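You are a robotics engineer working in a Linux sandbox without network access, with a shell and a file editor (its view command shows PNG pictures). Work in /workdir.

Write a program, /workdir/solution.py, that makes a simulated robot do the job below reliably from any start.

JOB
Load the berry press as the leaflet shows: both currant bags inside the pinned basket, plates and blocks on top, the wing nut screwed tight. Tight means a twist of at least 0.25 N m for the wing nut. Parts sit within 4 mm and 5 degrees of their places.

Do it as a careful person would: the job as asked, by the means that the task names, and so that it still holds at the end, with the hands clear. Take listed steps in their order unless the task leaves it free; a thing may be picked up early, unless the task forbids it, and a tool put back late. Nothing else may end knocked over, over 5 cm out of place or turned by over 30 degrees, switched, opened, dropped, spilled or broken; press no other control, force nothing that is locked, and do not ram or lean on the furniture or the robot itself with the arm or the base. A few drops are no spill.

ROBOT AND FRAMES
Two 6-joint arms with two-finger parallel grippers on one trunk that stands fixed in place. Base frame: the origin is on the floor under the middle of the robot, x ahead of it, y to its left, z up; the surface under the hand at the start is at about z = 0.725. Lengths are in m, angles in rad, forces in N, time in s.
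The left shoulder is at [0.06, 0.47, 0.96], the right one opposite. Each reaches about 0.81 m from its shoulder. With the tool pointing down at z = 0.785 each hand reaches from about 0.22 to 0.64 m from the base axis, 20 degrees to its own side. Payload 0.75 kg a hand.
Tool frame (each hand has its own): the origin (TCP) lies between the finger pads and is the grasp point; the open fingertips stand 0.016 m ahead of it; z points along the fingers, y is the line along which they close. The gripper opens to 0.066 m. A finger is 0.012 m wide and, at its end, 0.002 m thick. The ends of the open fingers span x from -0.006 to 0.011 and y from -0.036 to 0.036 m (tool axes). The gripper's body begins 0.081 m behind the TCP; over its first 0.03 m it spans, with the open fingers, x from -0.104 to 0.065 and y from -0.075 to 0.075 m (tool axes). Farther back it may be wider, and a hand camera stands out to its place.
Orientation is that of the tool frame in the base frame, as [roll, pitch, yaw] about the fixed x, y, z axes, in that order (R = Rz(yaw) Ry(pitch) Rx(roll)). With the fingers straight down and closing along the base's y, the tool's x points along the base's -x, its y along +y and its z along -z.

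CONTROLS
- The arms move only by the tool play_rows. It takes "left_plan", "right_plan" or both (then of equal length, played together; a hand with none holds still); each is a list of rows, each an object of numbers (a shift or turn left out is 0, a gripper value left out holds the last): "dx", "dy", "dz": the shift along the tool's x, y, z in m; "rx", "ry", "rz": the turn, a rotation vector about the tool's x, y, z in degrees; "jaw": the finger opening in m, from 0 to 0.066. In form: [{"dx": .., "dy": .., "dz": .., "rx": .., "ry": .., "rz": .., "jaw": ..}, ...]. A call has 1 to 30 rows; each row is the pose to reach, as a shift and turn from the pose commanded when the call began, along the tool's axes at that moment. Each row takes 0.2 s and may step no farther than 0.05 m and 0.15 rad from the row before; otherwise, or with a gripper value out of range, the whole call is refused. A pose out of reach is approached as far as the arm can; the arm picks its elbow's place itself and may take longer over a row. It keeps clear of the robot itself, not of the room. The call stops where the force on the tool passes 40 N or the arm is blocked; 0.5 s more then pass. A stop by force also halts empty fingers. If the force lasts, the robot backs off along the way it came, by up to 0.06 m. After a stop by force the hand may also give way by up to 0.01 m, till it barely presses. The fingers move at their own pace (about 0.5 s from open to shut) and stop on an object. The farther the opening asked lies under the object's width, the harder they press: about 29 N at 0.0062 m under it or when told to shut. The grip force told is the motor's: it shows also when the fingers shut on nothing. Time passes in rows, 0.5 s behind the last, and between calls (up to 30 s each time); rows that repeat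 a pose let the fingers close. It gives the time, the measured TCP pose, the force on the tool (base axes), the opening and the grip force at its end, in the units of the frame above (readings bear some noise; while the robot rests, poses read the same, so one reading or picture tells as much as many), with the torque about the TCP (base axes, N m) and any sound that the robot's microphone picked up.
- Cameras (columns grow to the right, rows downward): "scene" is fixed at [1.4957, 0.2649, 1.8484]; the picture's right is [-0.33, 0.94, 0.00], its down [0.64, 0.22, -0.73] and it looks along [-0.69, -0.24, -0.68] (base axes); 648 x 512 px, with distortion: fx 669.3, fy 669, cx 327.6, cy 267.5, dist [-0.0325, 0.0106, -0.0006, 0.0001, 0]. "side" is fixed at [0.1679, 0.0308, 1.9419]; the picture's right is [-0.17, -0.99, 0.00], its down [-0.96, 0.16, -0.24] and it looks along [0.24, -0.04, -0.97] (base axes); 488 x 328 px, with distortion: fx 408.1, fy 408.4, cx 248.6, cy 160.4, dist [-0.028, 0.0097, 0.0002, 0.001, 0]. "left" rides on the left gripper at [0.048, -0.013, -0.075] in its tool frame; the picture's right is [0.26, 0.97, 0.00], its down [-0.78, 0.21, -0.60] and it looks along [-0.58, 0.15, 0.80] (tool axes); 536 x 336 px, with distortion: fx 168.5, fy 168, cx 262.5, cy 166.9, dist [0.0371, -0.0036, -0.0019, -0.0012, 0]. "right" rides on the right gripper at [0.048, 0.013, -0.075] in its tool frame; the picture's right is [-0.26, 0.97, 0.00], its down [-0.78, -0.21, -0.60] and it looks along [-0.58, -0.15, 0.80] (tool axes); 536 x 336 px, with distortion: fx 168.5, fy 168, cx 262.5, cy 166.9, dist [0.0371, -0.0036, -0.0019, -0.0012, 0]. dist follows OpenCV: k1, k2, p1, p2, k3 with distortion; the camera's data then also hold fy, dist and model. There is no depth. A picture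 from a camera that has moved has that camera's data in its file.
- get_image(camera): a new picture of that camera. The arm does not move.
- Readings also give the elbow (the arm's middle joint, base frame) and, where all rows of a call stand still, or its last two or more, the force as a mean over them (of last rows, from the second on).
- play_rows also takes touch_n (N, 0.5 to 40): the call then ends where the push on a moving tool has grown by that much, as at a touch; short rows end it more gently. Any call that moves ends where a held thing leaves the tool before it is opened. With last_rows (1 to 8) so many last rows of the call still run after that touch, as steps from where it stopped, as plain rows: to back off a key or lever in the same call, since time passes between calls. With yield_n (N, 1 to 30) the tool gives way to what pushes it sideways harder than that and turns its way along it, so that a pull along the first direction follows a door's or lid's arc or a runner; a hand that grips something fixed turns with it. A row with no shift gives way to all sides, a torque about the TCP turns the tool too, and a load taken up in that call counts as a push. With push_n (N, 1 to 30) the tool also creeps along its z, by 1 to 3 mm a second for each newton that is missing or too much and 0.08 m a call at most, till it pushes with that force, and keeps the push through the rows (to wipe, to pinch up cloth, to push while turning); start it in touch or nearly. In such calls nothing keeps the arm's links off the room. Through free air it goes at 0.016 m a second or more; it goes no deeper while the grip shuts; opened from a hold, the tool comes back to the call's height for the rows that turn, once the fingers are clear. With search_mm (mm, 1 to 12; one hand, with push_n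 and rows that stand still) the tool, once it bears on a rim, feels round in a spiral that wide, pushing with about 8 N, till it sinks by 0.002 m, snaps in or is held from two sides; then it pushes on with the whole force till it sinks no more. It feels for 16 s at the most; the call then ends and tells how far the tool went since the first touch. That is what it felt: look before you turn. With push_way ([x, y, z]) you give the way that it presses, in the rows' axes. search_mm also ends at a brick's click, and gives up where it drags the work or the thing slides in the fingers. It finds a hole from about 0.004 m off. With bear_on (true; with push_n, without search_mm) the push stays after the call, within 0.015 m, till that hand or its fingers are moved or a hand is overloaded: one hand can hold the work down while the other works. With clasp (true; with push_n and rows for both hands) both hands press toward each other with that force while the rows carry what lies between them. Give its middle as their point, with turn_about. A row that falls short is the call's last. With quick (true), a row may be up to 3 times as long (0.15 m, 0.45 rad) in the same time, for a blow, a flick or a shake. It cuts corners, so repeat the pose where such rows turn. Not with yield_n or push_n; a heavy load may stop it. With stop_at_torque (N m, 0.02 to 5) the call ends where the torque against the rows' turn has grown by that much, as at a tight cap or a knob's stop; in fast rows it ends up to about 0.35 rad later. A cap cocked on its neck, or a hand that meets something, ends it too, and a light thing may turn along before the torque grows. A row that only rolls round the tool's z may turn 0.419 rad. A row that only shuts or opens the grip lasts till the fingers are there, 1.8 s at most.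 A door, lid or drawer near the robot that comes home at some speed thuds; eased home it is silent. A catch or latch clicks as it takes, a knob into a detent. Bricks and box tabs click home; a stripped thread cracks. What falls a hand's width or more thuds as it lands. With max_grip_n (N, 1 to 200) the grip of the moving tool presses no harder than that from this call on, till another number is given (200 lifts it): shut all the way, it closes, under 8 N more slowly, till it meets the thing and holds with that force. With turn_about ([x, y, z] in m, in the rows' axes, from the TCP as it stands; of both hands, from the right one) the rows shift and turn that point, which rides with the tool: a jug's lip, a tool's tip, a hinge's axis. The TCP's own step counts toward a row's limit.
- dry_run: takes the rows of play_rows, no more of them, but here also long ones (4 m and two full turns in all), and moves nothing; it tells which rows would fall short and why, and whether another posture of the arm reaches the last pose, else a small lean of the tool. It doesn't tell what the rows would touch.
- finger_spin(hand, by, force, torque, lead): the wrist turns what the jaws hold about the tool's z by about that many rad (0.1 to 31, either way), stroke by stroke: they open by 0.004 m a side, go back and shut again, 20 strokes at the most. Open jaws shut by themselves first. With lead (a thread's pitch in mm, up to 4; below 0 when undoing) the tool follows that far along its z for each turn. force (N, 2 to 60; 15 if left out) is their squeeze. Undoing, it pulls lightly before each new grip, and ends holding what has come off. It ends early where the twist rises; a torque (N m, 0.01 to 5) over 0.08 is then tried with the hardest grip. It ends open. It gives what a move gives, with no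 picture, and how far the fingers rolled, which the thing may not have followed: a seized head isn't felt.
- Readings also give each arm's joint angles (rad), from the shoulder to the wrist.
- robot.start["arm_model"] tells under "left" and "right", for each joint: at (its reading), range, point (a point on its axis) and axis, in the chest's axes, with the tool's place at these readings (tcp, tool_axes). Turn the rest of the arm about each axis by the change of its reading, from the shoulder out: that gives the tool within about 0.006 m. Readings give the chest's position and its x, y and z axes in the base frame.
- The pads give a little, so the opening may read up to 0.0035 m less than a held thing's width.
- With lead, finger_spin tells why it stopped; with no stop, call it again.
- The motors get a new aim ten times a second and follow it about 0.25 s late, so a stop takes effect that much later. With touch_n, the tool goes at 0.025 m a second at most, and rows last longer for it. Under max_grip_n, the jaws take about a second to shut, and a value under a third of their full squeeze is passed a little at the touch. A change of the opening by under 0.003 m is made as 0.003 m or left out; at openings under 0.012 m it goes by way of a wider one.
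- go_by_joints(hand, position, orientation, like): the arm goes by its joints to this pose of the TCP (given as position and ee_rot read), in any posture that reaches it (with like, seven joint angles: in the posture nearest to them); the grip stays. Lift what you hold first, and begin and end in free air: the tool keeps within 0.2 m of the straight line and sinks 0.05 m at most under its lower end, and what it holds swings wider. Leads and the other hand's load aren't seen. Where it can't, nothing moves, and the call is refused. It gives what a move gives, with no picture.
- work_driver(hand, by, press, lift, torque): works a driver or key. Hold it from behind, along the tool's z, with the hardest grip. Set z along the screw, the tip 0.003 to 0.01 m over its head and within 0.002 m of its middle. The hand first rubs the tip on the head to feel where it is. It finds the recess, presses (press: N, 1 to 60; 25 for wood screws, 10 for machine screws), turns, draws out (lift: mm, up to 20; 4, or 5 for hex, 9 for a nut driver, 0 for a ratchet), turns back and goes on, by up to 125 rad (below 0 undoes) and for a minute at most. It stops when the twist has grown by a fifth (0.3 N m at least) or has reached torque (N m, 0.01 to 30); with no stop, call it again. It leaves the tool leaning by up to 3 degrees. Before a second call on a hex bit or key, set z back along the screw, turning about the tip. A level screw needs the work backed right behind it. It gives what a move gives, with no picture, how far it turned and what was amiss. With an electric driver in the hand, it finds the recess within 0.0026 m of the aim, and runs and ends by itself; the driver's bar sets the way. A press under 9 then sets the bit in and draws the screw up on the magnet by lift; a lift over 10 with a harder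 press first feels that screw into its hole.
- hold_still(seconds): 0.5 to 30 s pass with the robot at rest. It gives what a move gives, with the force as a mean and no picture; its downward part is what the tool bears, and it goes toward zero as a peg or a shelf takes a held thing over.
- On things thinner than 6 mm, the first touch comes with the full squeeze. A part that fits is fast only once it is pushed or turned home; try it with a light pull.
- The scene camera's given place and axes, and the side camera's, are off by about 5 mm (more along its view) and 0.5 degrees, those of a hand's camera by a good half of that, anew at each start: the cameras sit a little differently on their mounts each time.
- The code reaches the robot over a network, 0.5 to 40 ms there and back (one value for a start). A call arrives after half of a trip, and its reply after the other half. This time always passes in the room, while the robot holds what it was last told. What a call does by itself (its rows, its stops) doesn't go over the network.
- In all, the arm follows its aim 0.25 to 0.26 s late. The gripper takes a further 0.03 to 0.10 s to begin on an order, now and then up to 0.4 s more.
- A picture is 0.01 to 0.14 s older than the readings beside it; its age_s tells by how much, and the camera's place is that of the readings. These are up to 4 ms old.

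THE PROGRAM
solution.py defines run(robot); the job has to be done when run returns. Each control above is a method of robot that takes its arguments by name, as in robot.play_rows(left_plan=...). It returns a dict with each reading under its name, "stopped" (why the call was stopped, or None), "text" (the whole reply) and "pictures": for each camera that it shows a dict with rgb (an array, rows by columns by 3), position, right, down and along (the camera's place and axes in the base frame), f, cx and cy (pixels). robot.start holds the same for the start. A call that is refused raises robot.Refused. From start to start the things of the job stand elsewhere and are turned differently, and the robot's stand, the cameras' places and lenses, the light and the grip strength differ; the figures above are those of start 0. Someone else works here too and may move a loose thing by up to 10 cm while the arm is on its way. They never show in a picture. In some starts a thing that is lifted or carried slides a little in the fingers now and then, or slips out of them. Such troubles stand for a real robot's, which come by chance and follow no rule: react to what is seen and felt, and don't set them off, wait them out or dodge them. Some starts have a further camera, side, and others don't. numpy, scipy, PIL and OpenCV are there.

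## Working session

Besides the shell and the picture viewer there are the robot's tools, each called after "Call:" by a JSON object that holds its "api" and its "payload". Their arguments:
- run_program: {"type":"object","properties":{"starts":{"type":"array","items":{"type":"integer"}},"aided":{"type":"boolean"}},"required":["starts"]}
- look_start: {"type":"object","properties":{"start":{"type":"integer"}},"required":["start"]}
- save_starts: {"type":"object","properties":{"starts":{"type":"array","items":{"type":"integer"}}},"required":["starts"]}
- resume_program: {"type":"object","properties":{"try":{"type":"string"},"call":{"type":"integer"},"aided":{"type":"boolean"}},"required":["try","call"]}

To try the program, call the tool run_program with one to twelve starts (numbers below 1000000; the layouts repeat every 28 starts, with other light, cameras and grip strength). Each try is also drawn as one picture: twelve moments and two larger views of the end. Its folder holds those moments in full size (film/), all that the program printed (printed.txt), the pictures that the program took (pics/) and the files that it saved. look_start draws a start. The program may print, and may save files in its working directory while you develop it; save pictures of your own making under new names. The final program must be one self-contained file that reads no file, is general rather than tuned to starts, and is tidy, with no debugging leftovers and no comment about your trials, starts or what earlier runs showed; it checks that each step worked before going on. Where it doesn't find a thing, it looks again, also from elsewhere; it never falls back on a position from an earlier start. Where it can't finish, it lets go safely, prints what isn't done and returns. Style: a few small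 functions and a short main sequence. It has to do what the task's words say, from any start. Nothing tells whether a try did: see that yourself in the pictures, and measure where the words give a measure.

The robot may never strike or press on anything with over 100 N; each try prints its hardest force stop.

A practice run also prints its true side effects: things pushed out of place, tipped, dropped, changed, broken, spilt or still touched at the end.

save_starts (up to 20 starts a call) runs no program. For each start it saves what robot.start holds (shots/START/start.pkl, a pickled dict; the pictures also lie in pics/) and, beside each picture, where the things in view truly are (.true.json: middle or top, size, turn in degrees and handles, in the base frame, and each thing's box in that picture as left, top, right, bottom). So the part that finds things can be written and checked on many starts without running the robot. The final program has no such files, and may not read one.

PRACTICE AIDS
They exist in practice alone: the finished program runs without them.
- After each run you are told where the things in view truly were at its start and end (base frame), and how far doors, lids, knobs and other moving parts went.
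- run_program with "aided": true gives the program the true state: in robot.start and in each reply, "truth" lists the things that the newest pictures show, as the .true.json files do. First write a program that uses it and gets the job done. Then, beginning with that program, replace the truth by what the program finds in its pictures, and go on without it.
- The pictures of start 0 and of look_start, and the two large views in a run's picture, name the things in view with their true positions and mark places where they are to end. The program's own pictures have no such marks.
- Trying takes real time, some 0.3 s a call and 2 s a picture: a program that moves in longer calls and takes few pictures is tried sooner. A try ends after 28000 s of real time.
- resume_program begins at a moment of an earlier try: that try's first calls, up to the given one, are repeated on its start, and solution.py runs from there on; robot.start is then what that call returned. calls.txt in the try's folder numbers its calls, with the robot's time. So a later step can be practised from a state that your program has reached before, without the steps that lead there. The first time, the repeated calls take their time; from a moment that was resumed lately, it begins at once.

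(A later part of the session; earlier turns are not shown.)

```bash
cd /workdir; ls; ls dev runs; cat explib.py; cat solution.py
```

```text
dev
explib.py
lg.py
mont.py
pics
runs
shots
solution.py
start0
top.py
tr.py
v
dev:
ba.py
ba_finger.py
cols.py
err.py
init_views.py
inst.pkl
models0.py
params.json
show.py
t1.py
t2.py
views.pkl
vis0.py

runs:
002_start1
004_start1
005_start1
005_start5
006_start9
007_start8
009_start12
009_start22
import numpy as np, pickle, time, os
from scipy.spatial.transform import Rotation as Rot
def rotz(a): return Rot.from_euler('z',a).as_matrix()
DOWN=np.diag([-1.,1,-1])
class Rig:
    def __init__(s,robot):
        s.r=robot; s.last=robot.start; s.log=[]
        s.cmd={h:s.pose(h) for h in('left','right')}
    def pose(s,h):
        return np.array(s.last[h+'_position']),Rot.from_euler('xyz',s.last[h+'_ee_rot']).as_matrix()
    def call(s,name,**k):
        t=time.time(); o=getattr(s.r,name)(**k)
        if 'left_position' in o: s.last=o
        s.log.append((name,k,o,{h:s.cmd[h] for h in s.cmd},time.time()-t)); return o
    def go(s,h,p,R,jaw=None,step=0.03,**k):
        while True:
            p0,R0=s.cmd[h]
            d=R0.T@(np.array(p)-p0); w=Rot.from_matrix(R0.T@R).as_rotvec()
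            n=int(np.ceil(max(np.linalg.norm(d)/step,np.linalg.norm(w)/0.13,1)))
            m=min(n,30); rows=[]
            for i in range(1,m+1):
                r=dict(zip(('dx','dy','dz','rx','ry','rz'),map(float,[*(d*i/n),*np.degrees(w*i/n)])))
                if jaw is not None: r['jaw']=jaw
                rows.append(r)
            s.cmd[h]=(p0+R0@d*m/n,R0@Rot.from_rotvec(w*m/n).as_matrix())
            o=s.call('play_rows',**{h+'_plan':rows},**k)
            if o['stopped']: print('STOP',o['stopped']); s.cmd[h]=s.pose(h); return o
            if m==n: return o
    def pic(s,c): return s.call('get_image',camera=c)
    def save(s): pickle.dump(s.log,open('log.pkl','wb'))
class Kin:
    def __init__(s,start,h):
        m=start['arm_model'][h]; k=[0,1,3,4,5,6]
        C=np.array(start['chest axes']).T; c=np.array(start['chest position'])
        s.q0=np.array(m['at'])[k]; s.ax=np.array(m['axis'])[k]@C.T; s.ax/=np.linalg.norm(s.ax,axis=1)[:,None]
        s.pt=np.array(m['point'])[k]@C.T+c; s.rng=np.array(m['range'])[k]
        s.p=C@m['tcp']+c; s.R=Rot.from_matrix(C@np.array(m['tool_axes']).T).as_matrix()
    def fk(s,q):
        R=np.eye(3);t=np.zeros(3);A=[];P=[]
        for a,p,d in zip(s.ax,s.pt,q-s.q0):
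            A.append(R@a);P.append(R@p+t)
            r=Rot.from_rotvec(a*d).as_matrix(); t=t+R@(p-r@p); R=R@r
        p=R@s.p+t; A=np.array(A);P=np.array(P)
        return p,R@s.R,np.vstack([np.cross(A,p-P).T,A.T]),P
    def ik(s,p,R,q):
        q=np.array(q,float)
        for i in range(40):
            a,B,J,_=s.fk(q); e=np.r_[p-a,Rot.from_matrix(R@B.T).as_rotvec()]
            if np.abs(e).max()<1e-4: return q
            d=np.linalg.solve(J.T@J+1e-5*np.eye(6),J.T@e); q+=d*min(1,0.4/np.abs(d).max())
        return None
    def path(s,q,p0,R0,p,R):
        w=Rot.from_matrix(R0.T@R).as_rotvec(); n=int(max(np.linalg.norm(p-p0)/0.05,np.linalg.norm(w)/0.2))+1
        for i in range(1,n+1):
            q=s.ik(p0+(p-p0)*i/n,R0@Rot.from_rotvec(w*i/n).as_matrix(),q)
            if q is None or (q<s.rng[:,0]+0.08).any() or (q>s.rng[:,1]-0.08).any() or q[2]<0.45 or q[4]<0.25: return None
        return q
def joints(g,h): return np.array(g.last[h+'_joint angles'])[[0,1,3,4,5,6]]
import numpy as np, pickle, time, os
from scipy.spatial.transform import Rotation as Rot
def rotz(a): return Rot.from_euler('z',a).as_matrix()
DOWN=np.diag([-1.,1,-1])
class Rig:
    def __init__(s,robot):
        s.r=robot; s.last=robot.start; s.log=[]
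        s.cmd={h:s.pose(h) for h in('left','right')}
    def pose(s,h):
        return np.array(s.last[h+'_position']),Rot.from_euler('xyz',s.last[h+'_ee_rot']).as_matrix()
    def call(s,name,**k):
        t=time.time(); o=getattr(s.r,name)(**k)
        if 'left_position' in o: s.last=o
        s.log.append((name,k,o,{h:s.cmd[h] for h in s.cmd},time.time()-t)); return o
    def go(s,h,p,R,jaw=None,step=0.03,**k):
        while True:
            p0,R0=s.cmd[h]
            d=R0.T@(np.array(p)-p0); w=Rot.from_matrix(R0.T@R).as_rotvec()
            n=int(np.ceil(max(np.linalg.norm(d)/step,np.linalg.norm(w)/0.13,1)))
            m=min(n,30); rows=[]
            for i in range(1,m+1):
                r=dict(zip(('dx','dy','dz','rx','ry','rz'),map(float,[*(d*i/n),*np.degrees(w*i/n)])))
                if jaw is not None: r['jaw']=jaw
                rows.append(r)
            s.cmd[h]=(p0+R0@d*m/n,R0@Rot.from_rotvec(w*m/n).as_matrix())
            o=s.call('play_rows',**{h+'_plan':rows},**k)
            if o['stopped']: print('STOP',o['stopped']); s.cmd[h]=s.pose(h); return o
            if m==n: return o
    def pic(s,c): return s.call('get_image',camera=c)
    def save(s): pickle.dump(s.log,open('log.pkl','wb'))
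class Kin:
    def __init__(s,start,h):
        m=start['arm_model'][h]; k=[0,1,3,4,5,6]
        C=np.array(start['chest axes']).T; c=np.array(start['chest position'])
        s.q0=np.array(m['at'])[k]; s.ax=np.array(m['axis'])[k]@C.T; s.ax/=np.linalg.norm(s.ax,axis=1)[:,None]
        s.pt=np.array(m['point'])[k]@C.T+c; s.rng=np.array(m['range'])[k]
        s.p=C@m['tcp']+c; s.R=Rot.from_matrix(C@np.array(m['tool_axes']).T).as_matrix()
    def fk(s,q):
        R=np.eye(3);t=np.zeros(3);A=[];P=[]
        for a,p,d in zip(s.ax,s.pt,q-s.q0):
            A.append(R@a);P.append(R@p+t)
            r=Rot.from_rotvec(a*d).as_matrix(); t=t+R@(p-r@p); R=R@r
        p=R@s.p+t; A=np.array(A);P=np.array(P)
        return p,R@s.R,np.vstack([np.cross(A,p-P).T,A.T]),P
    def ik(s,p,R,q):
        q=np.array(q,float)
        for i in range(40):
            a,B,J,_=s.fk(q); e=np.r_[p-a,Rot.from_matrix(R@B.T).as_rotvec()]
            if np.abs(e).max()<1e-4: return q
            d=np.linalg.solve(J.T@J+1e-5*np.eye(6),J.T@e); q+=d*min(1,0.4/np.abs(d).max())
        return None
    def path(s,q,p0,R0,p,R):
        w=Rot.from_matrix(R0.T@R).as_rotvec(); n=int(max(np.linalg.norm(p-p0)/0.05,np.linalg.norm(w)/0.2))+1
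        for i in range(1,n+1):
            q=s.ik(p0+(p-p0)*i/n,R0@Rot.from_rotvec(w*i/n).as_matrix(),q)
            if q is None or (q<s.rng[:,0]+0.08).any() or (q>s.rng[:,1]-0.08).any() or q[2]<0.45 or q[4]<0.25: return None
        return q
def joints(g,h): return np.array(g.last[h+'_joint angles'])[[0,1,3,4,5,6]]
def run(robot):
    g=Rig(robot); T=robot.start['truth']; rng=np.random.default_rng(1)
    K={h:Kin(robot.start,h) for h in('left','right')}
    park={'left':[0.33,0.42,1.03],'right':[0.33,-0.42,1.03]}
    for h in park: g.go(h,park[h],DOWN)
    for h,s in(('left',1),('right',-1)):
        g.go(h,[0.55,0.42*s,0.9],DOWN)
        for j in(0.066,0.05,0.035,0.02,0.01,0.0):
            g.go(h,*g.cmd[h],jaw=j); g.pic(h)['target']=dict(name='finger')
        g.go(h,park[h],DOWN,jaw=0.066)
    g.go('left',[0.40,0.16,0.98],rotz(-np.pi/2)@Rot.from_euler('y',-75,degrees=True).as_matrix()@DOWN)
    for a,j in((0,0.066),(0,0.02),(np.pi/2,0.02),(np.pi,0.02)):
        g.go('right',[0.38,-0.08,0.95],rotz(a*0.999)@DOWN,jaw=j); g.pic('left')['target']=dict(name='other'); g.pic('scene')['target']=dict(name='other')
    g.go('right',[0.38,-0.2,1.0],rotz(1.5)@DOWN,jaw=0.066)
    for h in park: g.go(h,park[h],DOWN)
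    for h,s in(('left',1),('right',-1)):
        n=0
        while n<36:
            p=np.array([rng.uniform(.33,.6),s*rng.uniform(-.05,.45),0]); p[2]=rng.uniform(.88,1.0)
            if abs(p[1])<0.3: p[2]=rng.uniform(.95,1.0)
            tilt=rng.choice([0,0,0.3,0.6]); az=np.arctan2(p[1]-s*.47,p[0]-.06)+rng.normal()*0.8
            R=rotz(az)@Rot.from_euler('y',-tilt).as_matrix()@rotz(rng.uniform(-2.4,2.4))@DOWN
            p0,R0=g.cmd[h]; a=np.r_[p0[:2],max(p0[2],.95)]; b=np.r_[p[:2],max(p[2],.95)]; q=joints(g,h)
            for sg in((p0,R0,a,R0),(a,R0,b,R),(b,R,p,R)):
                if q is not None: q=K[h].path(q,*sg)
            if q is None: continue
            if p0[2]<.95: g.go(h,a,R0,step=.045)
            g.go(h,b,R,step=.045)
            if p[2]<.95: g.go(h,p,R,step=.045)
            g.pic(h)['target']=dict(name='calib'); n+=1
        g.go(h,np.r_[g.cmd[h][0][:2],max(g.cmd[h][0][2],.95)],g.cmd[h][1]); g.go(h,park[h],DOWN)
    g.save()
```

```bash
cd /workdir; cat dev/vis0.py; cat dev/models0.py; cat dev/params.json
```

```text
import numpy as np, cv2
from scipy.spatial.transform import Rotation as Rot
TABLE=0.725
def pose(p=(0,0,0),R=None):
    T=np.eye(4); T[:3,3]=p
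    if R is not None: T[:3,:3]=R
    return T
def rot(v): return cv2.Rodrigues(np.array(v,float))[0]
def flat(x,y,yaw,z=TABLE): return pose((x,y,z),rot((0,0,yaw)))
def apply(T,P): return P@T[:3,:3].T+T[:3,3]
inv=np.linalg.inv
def nudge(T,d): return pose(T[:3,3]+d[:3],rot(d[3:])@T[:3,:3])
def gap(A,B): return np.r_[A[:3,3]-B[:3,3],Rot.from_matrix(A[:3,:3]@B[:3,:3].T).as_rotvec()]
def loft(rings,close=True):
    r=np.array(rings,float); n=np.roll(r,-1,1)
    q=np.stack([r[:-1],n[:-1],n[1:],r[1:]],2)
    return (q if close else q[:,:-1]).reshape(-1,4,3)
def lathe(profile,n=24,arc=None):
    a=np.linspace(0,2*np.pi,n,endpoint=False) if arc is None else np.linspace(*arc,n)
    return loft([np.c_[r*np.cos(a),r*np.sin(a),z+0*a] for r,z in profile],arc is None)
def prism(outline,levels):
    o=np.array(outline,float); c=o.mean(0)
    lv=[(0,levels[0][1]),*levels,(0,levels[-1][1])]
    return loft([np.c_[c+(o-c)*s,np.full(len(o),z)] for s,z in lv])
def box(x0,x1,y0,y1,z0,z1):
    a,b=[np.array([(x0,y0,z),(x1,y0,z),(x1,y1,z),(x0,y1,z)]) for z in(z0,z1)]
    return np.concatenate([loft([a,b]),[a[::-1],b]])
def rod(r,z0,z1,n=16): return lathe([(0,z0),(r,z0),(r,z1),(0,z1)],n)
def turn(q,deg): return q@rot((0,0,np.radians(deg))).T
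COL=dict(table=(1,1,1),red=(1.25,.48,.42),steel=(1.4,1.4,1.35),wood=(1.5,1.15,.72),dark=(.95,.66,.56),holder=(1.25,.85,.52),
 brass=(1.25,.85,.3),black=(.45,.43,.43),green=(.5,.9,.55),bag=(1.15,.68,.9),finger=(.3,.29,.28),void=(.1,.1,.1))
def feat(rgb):
    l=np.log(np.asarray(rgb,'f4')+0.08)
    return l@np.float32([[.2,.9,.5],[.2,-.9,.5],[.2,0,-1]])
class Mesh:
    def __init__(s,parts,topo=None):
        s.q=np.concatenate([q for m,q in parts])*1e-3
        s.mat=np.concatenate([[list(COL).index(m)]*len(q) for m,q in parts])
        n=np.cross(s.q[:,2]-s.q[:,0],s.q[:,3]-s.q[:,1]); s.n=n/(np.linalg.norm(n,axis=1)[:,None]+1e-15)
        if topo is not None: s.e=topo.e; s.crease=topo.crease
        else:
            seen={}; key=np.round(s.q*1e5+.01).astype(int); part=np.repeat(np.arange(len(parts)),[len(q) for m,q in parts])
            for f in range(len(s.q)):
                for k in range(4):
                    a,b=tuple(key[f,k]),tuple(key[f,(k+1)%4])
                    if a!=b: seen.setdefault((part[f],min(a,b),max(a,b)),[f,k,f])[2]=f
            e=np.array(list(seen.values())); c=(s.n[e[:,0]]*s.n[e[:,2]]).sum(1); lone=e[:,0]==e[:,2]
            s.e=e[(c<.9999)|lone]; s.crease=((c<.8)|lone)[(c<.9999)|lone]
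        s.a=s.q[s.e[:,0],s.e[:,1]]; s.b=s.q[s.e[:,0],(s.e[:,1]+1)%4]
class View:
    def __init__(s,pic):
        rgb=pic['rgb']; s.h,s.w=rgb.shape[:2]
        s.K=np.array([[pic['f'],0,pic['cx']],[0,pic['fy'],pic['cy']],[0,0,1]])
        s.rgb=cv2.undistort(rgb,s.K,np.array(pic['dist']))
        s.valid=cv2.erode((cv2.undistort(np.full((s.h,s.w),255,'u1'),s.K,np.array(pic['dist']))>254).astype('u1'),np.ones((5,5)),borderValue=0)>0
        s.T=pose(pic['position'],Rot.from_matrix(np.c_[pic['right'],pic['down'],pic['along']]).as_matrix()); s.T0=s.T.copy()
        f=s.rgb.reshape(-1,3)[::7].astype('f4'); m=f.mean(1); g=(np.abs(f-m[:,None]).max(1)<.16*m)&(m>75)&(m<200)
        s.grey=np.median(f[g],0)
        s.lin=cv2.GaussianBlur(s.rgb/s.grey,(0,0),.7); s.f=feat(s.lin)
    def px(s,c):
        return c[...,:2]/np.maximum(c[...,2:],1e-4)*s.K[[0,1],[0,1]]+s.K[:2,2]
def raster(v,quads):
    uv=v.px(quads); n=np.cross(quads[:,2]-quads[:,0],quads[:,3]-quads[:,1]); d=(n*quads[:,0]).sum(1)
    y0=np.ceil(uv[...,1].min(1)).clip(0,v.h).astype(int); y1=np.ceil(uv[...,1].max(1)).clip(0,v.h).astype(int)
    rows=(y1-y0)*((d<0)&(quads[...,2].min(1)>.004))
    f=np.repeat(np.arange(len(quads)),rows); y=np.arange(len(f))-np.repeat(np.cumsum(rows)-rows-y0,rows)
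    a=uv[f]; b=np.roll(a,-1,1); t=(y[:,None]-a[...,1])/(b[...,1]-a[...,1]+1e-9); x=a[...,0]+t*(b[...,0]-a[...,0]); hit=(t>=0)&(t<=1)
    x0=np.ceil(np.where(hit,x,1e9).min(1).clip(0,v.w)).astype(int); x1=np.ceil(np.where(hit,x,-1).max(1).clip(0,v.w)).astype(int)
    cols=np.maximum(x1-x0,0); plane=(n[f]/d[f,None])@inv(v.K)
    x=np.arange(cols.sum())-np.repeat(np.cumsum(cols)-cols-x0,cols)
    near=np.repeat(plane[:,0],cols)*x+np.repeat(plane[:,1]*y+plane[:,2],cols)
    buf=np.zeros(v.h*v.w,np.int64)
    np.maximum.at(buf,np.repeat(y*v.w,cols)+x,(near*1e6).astype(np.int64)<<16|np.repeat(f+1,cols))
    buf=buf.reshape(v.h,v.w)
    return buf&0xffff,(buf>>16)*1e-6
def look(img,uv):
    sh=uv.shape[:-1]; m=uv.reshape(sh[0],-1,2).astype('f4')
    return cv2.remap(img,m,None,cv2.INTER_LINEAR,borderMode=cv2.BORDER_REPLICATE).reshape(*sh,-1)
def samples(v,bodies,want,spacing=4):
    C=inv(v.T); ids,near=raster(v,np.concatenate([apply(C@T,m.q) for m,T in bodies]))
    up=np.concatenate([m.n@T[2,:3] for m,T in bodies]); mat=np.concatenate([[0]]+[m.mat for m,T in bodies])
    col=feat(np.array(list(COL.values()))[mat]*np.r_[1,.62+.38*up.clip(-.4,1)][:,None])
    free=v.valid&(cv2.dilate((mat==list(COL).index('finger'))[ids].astype('u1'),np.ones((9,9)))==0)
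    far=cv2.erode(near.astype('f4'),np.ones((3,3))); out=[]; v.syn=col,ids; v.free=free
    for k in want:
        m,T=bodies[k]; M=C@T; eye=inv(M)[:3,3]; front=((eye-m.q[:,0])*m.n).sum(1)>0
        f0,f1=front[m.e[:,0]],front[m.e[:,2]]; A,B=apply(M,m.a),apply(M,m.b)
        e=np.flatnonzero(((f0!=f1)|(m.crease&f0))&(A[:,2]>.01)&(B[:,2]>.01))
        d=v.px(B[e])-v.px(A[e]); L=np.linalg.norm(d,axis=1).clip(1e-6,600); cum=np.r_[0,np.cumsum(L)]
        at=np.arange(spacing/2,cum[-1],spacing); j=np.searchsorted(cum,at)-1; t=((at-cum[j])/L[j])[:,None]; e=e[j]
        c=A[e]+t*(B[e]-A[e]); uv=v.px(c); n=d[j][:,::-1]*[1,-1]/L[j,None]
        def cell(p): return np.rint(p[:,1]).clip(0,v.h-1).astype(int),np.rint(p[:,0]).clip(0,v.w-1).astype(int)
        dc=col[ids[cell(uv+1.3*n)]]-col[ids[cell(uv-1.3*n)]]; mag=np.linalg.norm(dc,axis=1)
        ok=(v.valid if m.mat[0]==list(COL).index('finger') else free)[cell(uv)]&(far[cell(uv)]*(c[:,2]-.0015)<1)&(mag>.08)
        out.append(dict(e=e[ok],t=t[ok],X=(m.a[e]+t*(m.b[e]-m.a[e]))[ok],n=n[ok],dc=dc[ok]/mag[ok,None],uv=uv[ok],mag=mag[ok]))
    return out
def peaks(v,s,R):
    off=np.arange(-R-2,R+3.); tan=1.3*s['n'][:,None,::-1]*[1,-1]
    p=s['uv'][:,None]+off[:,None]*s['n'][:,None]
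    def slope(img):
        f=(look(img,p)+look(img,p+tan)+look(img,p-tan))/3
        return f[:,2:]-f[:,:-2]
    g=slope(v.f); r=(g*s['dc'][:,None]).sum(2).clip(0)**2/(np.linalg.norm(g,axis=2)+1e-3); r1=r[:,1:-1]
    w=((r1>=r[:,:-2])&(r1>r[:,2:]))*r1**2/(r1**2+(.3*s['mag'][:,None])**2+.03**2)
    g=slope(v.lin); a,b,c=[(x*g[:,1:-1]).sum(2) for x in(g[:,:-2],g[:,1:-1],g[:,2:])]
    return off[2:-2]+(.5*(c-a)/(2*b-a-c).clip(1e-6)).clip(-1,1),w
def jac(v,T,X,n):
    W=apply(T,X); c=apply(inv(v.T),W); g=n*v.K[[0,1],[0,1]]/c[:,2:]
    g=np.c_[g,-(g*c[:,:2]).sum(1)/c[:,2]]@v.T[:3,:3].T
    return np.c_[g,np.cross(W-T[:3,3],g)],-np.c_[g,np.cross(W-v.T[:3,3],g)],v.px(c)
def soft(d,w,cur,sig):
    k=w*np.exp(-.5*((d-cur[:,None])/sig)**2); z=k.sum(1)
    return (k*d).sum(1)/(z+1e-9),z/(z+.15)
def fitcam(v,bodies,want,sched=((14,(7,5,3.5)),(8,(3,2,1.5)),(3,(1.2,1,.8))),prior=(.03,.1)):
    P=np.diag(1/np.repeat(prior,3)**2)
    for R,sigs in sched:
        S=[(bodies[k][1],s) for k,s in zip(want,samples(v,bodies,want)) if len(s['e'])]
        if not S: return 0
        pk=[peaks(v,s,R) for T,s in S]
        for sig in np.repeat(sigs,3):
            H=P.copy(); b=-P@gap(v.T,v.T0); tot=[]
            for (T,s),(d,w) in zip(S,pk):
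                _,J,uv=jac(v,T,s['X'],s['n']); cur=((uv-s['uv'])*s['n']).sum(1); m,z=soft(d,w,cur,sig); tot.append(z); z=z/sig**2/4
                H+=(J.T*z)@J; b+=J.T@(z*(m-cur))
            v.T=nudge(v.T,np.linalg.solve(H,b))
    v.H=H; v.n=sum(map(len,tot))
    return np.concatenate(tot).mean()
def draw(v,bodies,want,z=3,crop=None):
    im=cv2.resize(v.rgb[...,::-1],None,fx=z,fy=z,interpolation=cv2.INTER_CUBIC); U=[]
    for s in samples(v,bodies,want,2):
        for u in s['uv']: cv2.circle(im,tuple(int(x) for x in (u+.5)*z-.5+.5),1 if z>2.5 else 0,(0,255,0),-1)
        U+=list(s['uv'])
    if crop and U:
        c=(np.min(U,0)+np.max(U,0))/2*z; x,y=[int(np.clip(c[i]-crop[i]/2,0,im.shape[1-i]-crop[i])) for i in(0,1)]; im=im[y:y+crop[1],x:x+crop[0]]
    return im

def search(v,bodies,want,sd,camera=True,n=500):
    S=samples(v,bodies,want); X=np.concatenate([apply(bodies[k][1],s['X']) for k,s in zip(want,S)])
    if len(X)<10: return np.zeros(6)
    uv,nn=[np.concatenate([s[k] for s in S]) for k in('uv','n')]; col,ids=v.syn
    syn=cv2.GaussianBlur(col[ids],(0,0),2); real=cv2.GaussianBlur(v.f,(0,0),2); free=v.free.astype('f4')
    dc=look(syn,uv+3*nn)-look(syn,uv-3*nn); mag=np.linalg.norm(dc,axis=1)
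    rng=np.random.default_rng(0); k=rng.choice(len(X),200,p=mag**2/(mag**2).sum()); X,nn,dc,mag=X[k],nn[k],dc[k],mag[k]
    pivot=(v.T if camera else bodies[want[0]][1])[:3,3]; C=inv(v.T); best=np.zeros((1,6))
    for scale in(1,.4,.2,.1):
        z=np.r_[best,best[rng.integers(len(best),size=n)]+scale*rng.normal(size=(n,6))]; d=z*sd
        R=Rot.from_rotvec(d[:,3:]).as_matrix()
        W=(X-pivot-d[:,None,:3])@R if camera else (X-pivot)@R.transpose(0,2,1)+d[:,None,:3]
        u=v.px(apply(C,W+pivot)); g=look(real,u+3*nn)-look(real,u-3*nn)
        sc=2*(g*dc).sum(2)/((g*g).sum(2)+mag**2); seen=look(free,u)[...,0]
        sc=(sc.clip(0)**2*seen+.15*(1-seen)).mean(1)-.002*(z*z).sum(1)
        best=z[np.argsort(-sc)[:int(2+25*scale)]]
    return best[0]*sd
from vis0 import *
import json,os
P=dict(press=dict(R=100,Ri=96,zb=27,zf=35,zr=48,l0=66,l1=71,lw=6,lh=8,rl=40,rw=5,rh=5,nl=60,nw=1,nh=5,sr=6,sz=40,so=5,Rb=98,Rf=95),
 black=dict(ri=56,ro=62,w=6.5,a0=12,h=100,rb=64,b0=10,b1=22,b2=74,b3=86,ex=75.5,er=10,eh=4.5,e0=74,e1=86,f0=44,f1=60,g0=2,g1=6),
 green=dict(ri=56,ro=62,w=6.5,a0=12,h=100,rb=64,b0=10,b1=22,b2=87,b3=99,ex=75.5,er=10,eh=4.5,e0=87,e1=100,f0=44,f1=60,g0=2,g1=6),
 plate=dict(R=55,y0=7,t=10,cl=42,c0=18,c1=32,ch=28,bl=9,e0=37,top=34),
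 bag=dict(R=54,y0=9,h=72,s0=94,s1=90,s2=99,z0=8,z1=58,z2=68,s3=97,sx=53),
 block=dict(w=11,l=40,h=24),
 pin=dict(r=8,h0=42,h1=62,sr=3,tz=6,tr=1,ch=2),
 nut=dict(R=27,z0=4,r1=16,z1=12,r2=15,z2=37,r3=13,top=39,hole=6.5,wl=46,ww=4,w0=20,w1=38),
 holder=dict(l=45,w=25,h=34),
 finger=dict(a0=-2,a1=9,t0=1.2,t1=12,x1=19,b0=-13,b1=26,t2=17,z2=-40,c1=33,t3=20,z3=-48,d0=-16,d1=35,z4=-57,y0=0.2,tilt=1))
if os.path.exists('/workdir/dev/params.json'):
    for k,v in json.load(open('/workdir/dev/params.json')).items(): P[k].update({a:b for a,b in v.items() if a in P[k]})
def press(R,Ri,zb,zf,zr,l0,l1,lw,lh,rl,rw,rh,nl,nw,nh,sr,sz,so,Rb,Rf):
    return [('red',lathe([(0,zb),(Rb,zb),(R,zr),(Ri,zr),(Rf,zf),(0,zf)],60)),*[('red',turn(box(l0,l1,-lw,lw,zf,zf+lh),a)) for a in range(30,360,60)],
      ('red',box(-rl,rl,-rw,rw,zf,zf+rh)),('red',box(-nl,nl,-nw,nw,zf,zf+nh-.01)),('steel',rod(sr,zf,175)),('red',rod(so,R-2,119)@rot((np.pi/2,0,0)).T+[0,0,sz])]
def half(mat,ri,ro,w,a0,h,rb,b0,b1,b2,b3,ex,er,eh,e0,e1,f0,f1,g0,g1):
    p=[('wood',turn(box(ri,ro,-w,w,0,h),a)) for a in np.linspace(a0,180-a0,11)]
    p+=[(mat,lathe([(rb-1.5,a),(rb,a),(rb,b),(rb-1.5,b),(rb-1.5,a)],25,(.03,np.pi-.03))) for a,b in((b0,b1),(b2,b3))]
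    p+=[(mat,lathe([(eh,e0),(er,e0),(er,e1),(eh,e1),(eh,e0)],16)+[x,0,0]) for x in(-ex,ex)]
    return p+[('wood',box(f0,f1,g0,g1,0,h-.01)),('wood',box(-f1,-f0,g0,g1,0,h-.01))]
def segment(R,y0,n=25):
    a=np.arcsin(y0/R); a=np.linspace(a,np.pi-a,n); return np.c_[R*np.cos(a),R*np.sin(a)]
def plate(R,y0,t,cl,c0,c1,ch,bl,e0,top):
    return [('wood',prism(segment(R,y0),[(1,0),(1,t)])),('wood',box(-cl,cl,c0,c1,t,ch)),('wood',box(-bl,bl,c0,c1,ch,top)),('wood',box(e0,cl,c0,c1,ch,top)),('wood',box(-cl,-e0,c0,c1,ch,top))]
def bag(R,y0,h,s0,s1,s2,s3,z0,z1,z2,sx):
    o=segment(R,y0); o[:,0]*=sx/o[0,0]
    return [('bag',prism(o,[(s0/100,0),(1,z0),(s2/100,z1),(s3/100,z2),(s1/100,h)]))]
def block(w,l,h): return [('dark',box(-w,w,-l,l,0,h))]
def pin(r,h0,h1,sr,tz,tr,ch): return [('brass',lathe([(0,h0),(r,h0),(r,h1-ch),(r-ch,h1),(0,h1)],16)),('steel',lathe([(0,0),(tr,0),(sr,tz),(sr,h0)],12))]
def nut(R,z0,r1,z1,r2,z2,r3,top,hole,wl,ww,w0,w1):
    return [('black',lathe([(0,0),(R,0),(R,z0),(r1,z1),(r2,z2),(r3,top),(hole,top)],32)),('void',lathe([(hole,top),(hole,5),(0,5)],16)),('black',box(r3,wl,-ww,ww,w0,w1)),('black',box(-wl,-r3,-ww,ww,w0,w1))]
def holder(l,w,h): return [('holder',box(-l,l,-w,w,0,h))]
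def finger(a0,a1,t0,t1,x1,b0,b1,t2,z2,c1,t3,z3,d0,d1,z4,y0,tilt):
    lo=lambda z:a0+(b0-a0)*(16-z)/(16-z2)
    sec=[(-68,-8,24,t3),(z4,d0,d1,t3),(z3,lo(z3),c1,t3),(z2,b0,b1,t2),(-15,lo(-15),x1,t1),(16,a0,a1,t0),(16,3,3,0)]
    return [('finger',loft([[(a,y0+tilt*(16-z)/70,z),(b,y0+tilt*(16-z)/70,z),(b,t+y0,z),(a,t+y0,z)] for z,a,b,t in sec]))]
def finger2(**k): return [(m,(q*[1,-1,1])[:,::-1]) for m,q in finger(**k)]
def fingers(T,w): return [(M['finger'],T@pose((0,w/2,0))),(M['finger2'],T@pose((0,-w/2,0)))]
def tool(d,h): return pose(d[h+'_position'],Rot.from_euler('xyz',d[h+'_ee_rot']).as_matrix())
P['finger2']=P['finger']
B=dict(finger=finger,finger2=finger2,press=press,black=lambda **k:half('black',**k),green=lambda **k:half('green',**k),plate=plate,bag=bag,block=block,pin=pin,nut=nut,holder=holder)
M={k:Mesh(B[k](**P[k])) for k in B}
NAME={'berry press':'press','black-banded basket half':'black','green-banded basket half':'green','currant bag':'bag','pressing plate':'plate','pressing block':'block','locking pin':'pin','wing nut':'nut','pin holder':'holder'}
OFF=dict(press=-.0095,black=.027,green=.027,plate=.031,bag=.0315)
def true_pose(t):
    k=NAME[t['name']]; T=flat(*t['centre'][:2],np.radians(t['yaw']),t['foot_top_z'][0])
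    if k=='pin': return flat(*t['centre'][:2],np.radians(t['yaw']),t['centre'][2])@pose(R=rot((np.radians(t['tilt']),0,0)))@pose((0,0,-.031))
    return T@pose((0,-OFF.get(k,0),0))
{"finger": {"a0": -1.71, "a1": 8.66, "t0": 1.2, "t1": 12.08, "x1": 15.69, "b0": -15.64, "b1": 20.46, "t2": 22.24, "z2": -38.99, "c1": 32.41, "t3": 18.49, "z3": -53.21, "d0": -18.0, "d1": 35.49, "z4": -57.3, "y0": 0.24, "tilt": 3.02}, "press": {"R": 99.63, "Ri": 96.32, "zb": 28.29, "zf": 33.58, "zr": 47.79, "l0": 67.49, "l1": 74.93, "lw": 6.92, "lh": 9.11, "rl": 44.32, "rw": 6.72, "rh": 8.05, "nl": 66.89, "nw": 1.2, "nh": 6.48, "sr": 5.63, "sz": 33.0, "so": 5.65, "Rb": 98.22, "Rf": 93.97}, "black": {"ri": 57.02, "ro": 63.29, "w": 5.55, "a0": 13.91, "h": 99.82, "rb": 65.23, "b0": 11.9, "b1": 25.09, "b2": 71.84, "b3": 84.82, "ex": 76.94, "er": 8.49, "eh": 3.9, "e0": 72.33, "e1": 83.93, "f0": 48.18, "f1": 64.88, "g0": 2.0, "g1": 6.24}, "green": {"ri": 57.0, "ro": 63.15, "w": 5.56, "a0": 13.94, "h": 99.91, "rb": 65.31, "b0": 12.11, "b1": 25.27, "b2": 85.95, "b3": 98.68, "ex": 76.96, "er": 8.56, "eh": 3.56, "e0": 86.44, "e1": 97.85, "f0": 48.22, "f1": 64.93, "g0": 1.99, "g1": 6.19}, "plate": {"R": 55.16, "y0": 7.35, "t": 11.3, "cl": 37.84, "c0": 21.95, "c1": 35.7, "ch": 27.61, "bl": 8.78, "e0": 33.15, "top": 33.43}, "bag": {"R": 54.02, "y0": 9.03, "h": 67.86, "s0": 92.32, "s1": 94.76, "s2": 96.79, "z0": 7.7, "z1": 57.7, "z2": 65.89, "s3": 95.27, "sx": 52.09}, "block": {"w": 10.96, "l": 39.88, "h": 23.59}, "pin": {"r": 7.73, "h0": 40.27, "h1": 61.98, "sr": 2.97, "tz": 8.86, "tr": 1.0, "ch": 1.84}, "nut": {"R": 27.15, "z0": 6.18, "r1": 16.78, "z1": 11.03, "r2": 14.76, "z2": 37.55, "r3": 13.37, "top": 39.26, "hole": 6.23, "wl": 44.47, "ww": 4.11, "w0": 21.34, "w1": 35.61}, "holder": {"l": 44.96, "w": 25.02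, "h": 33.99}}
```

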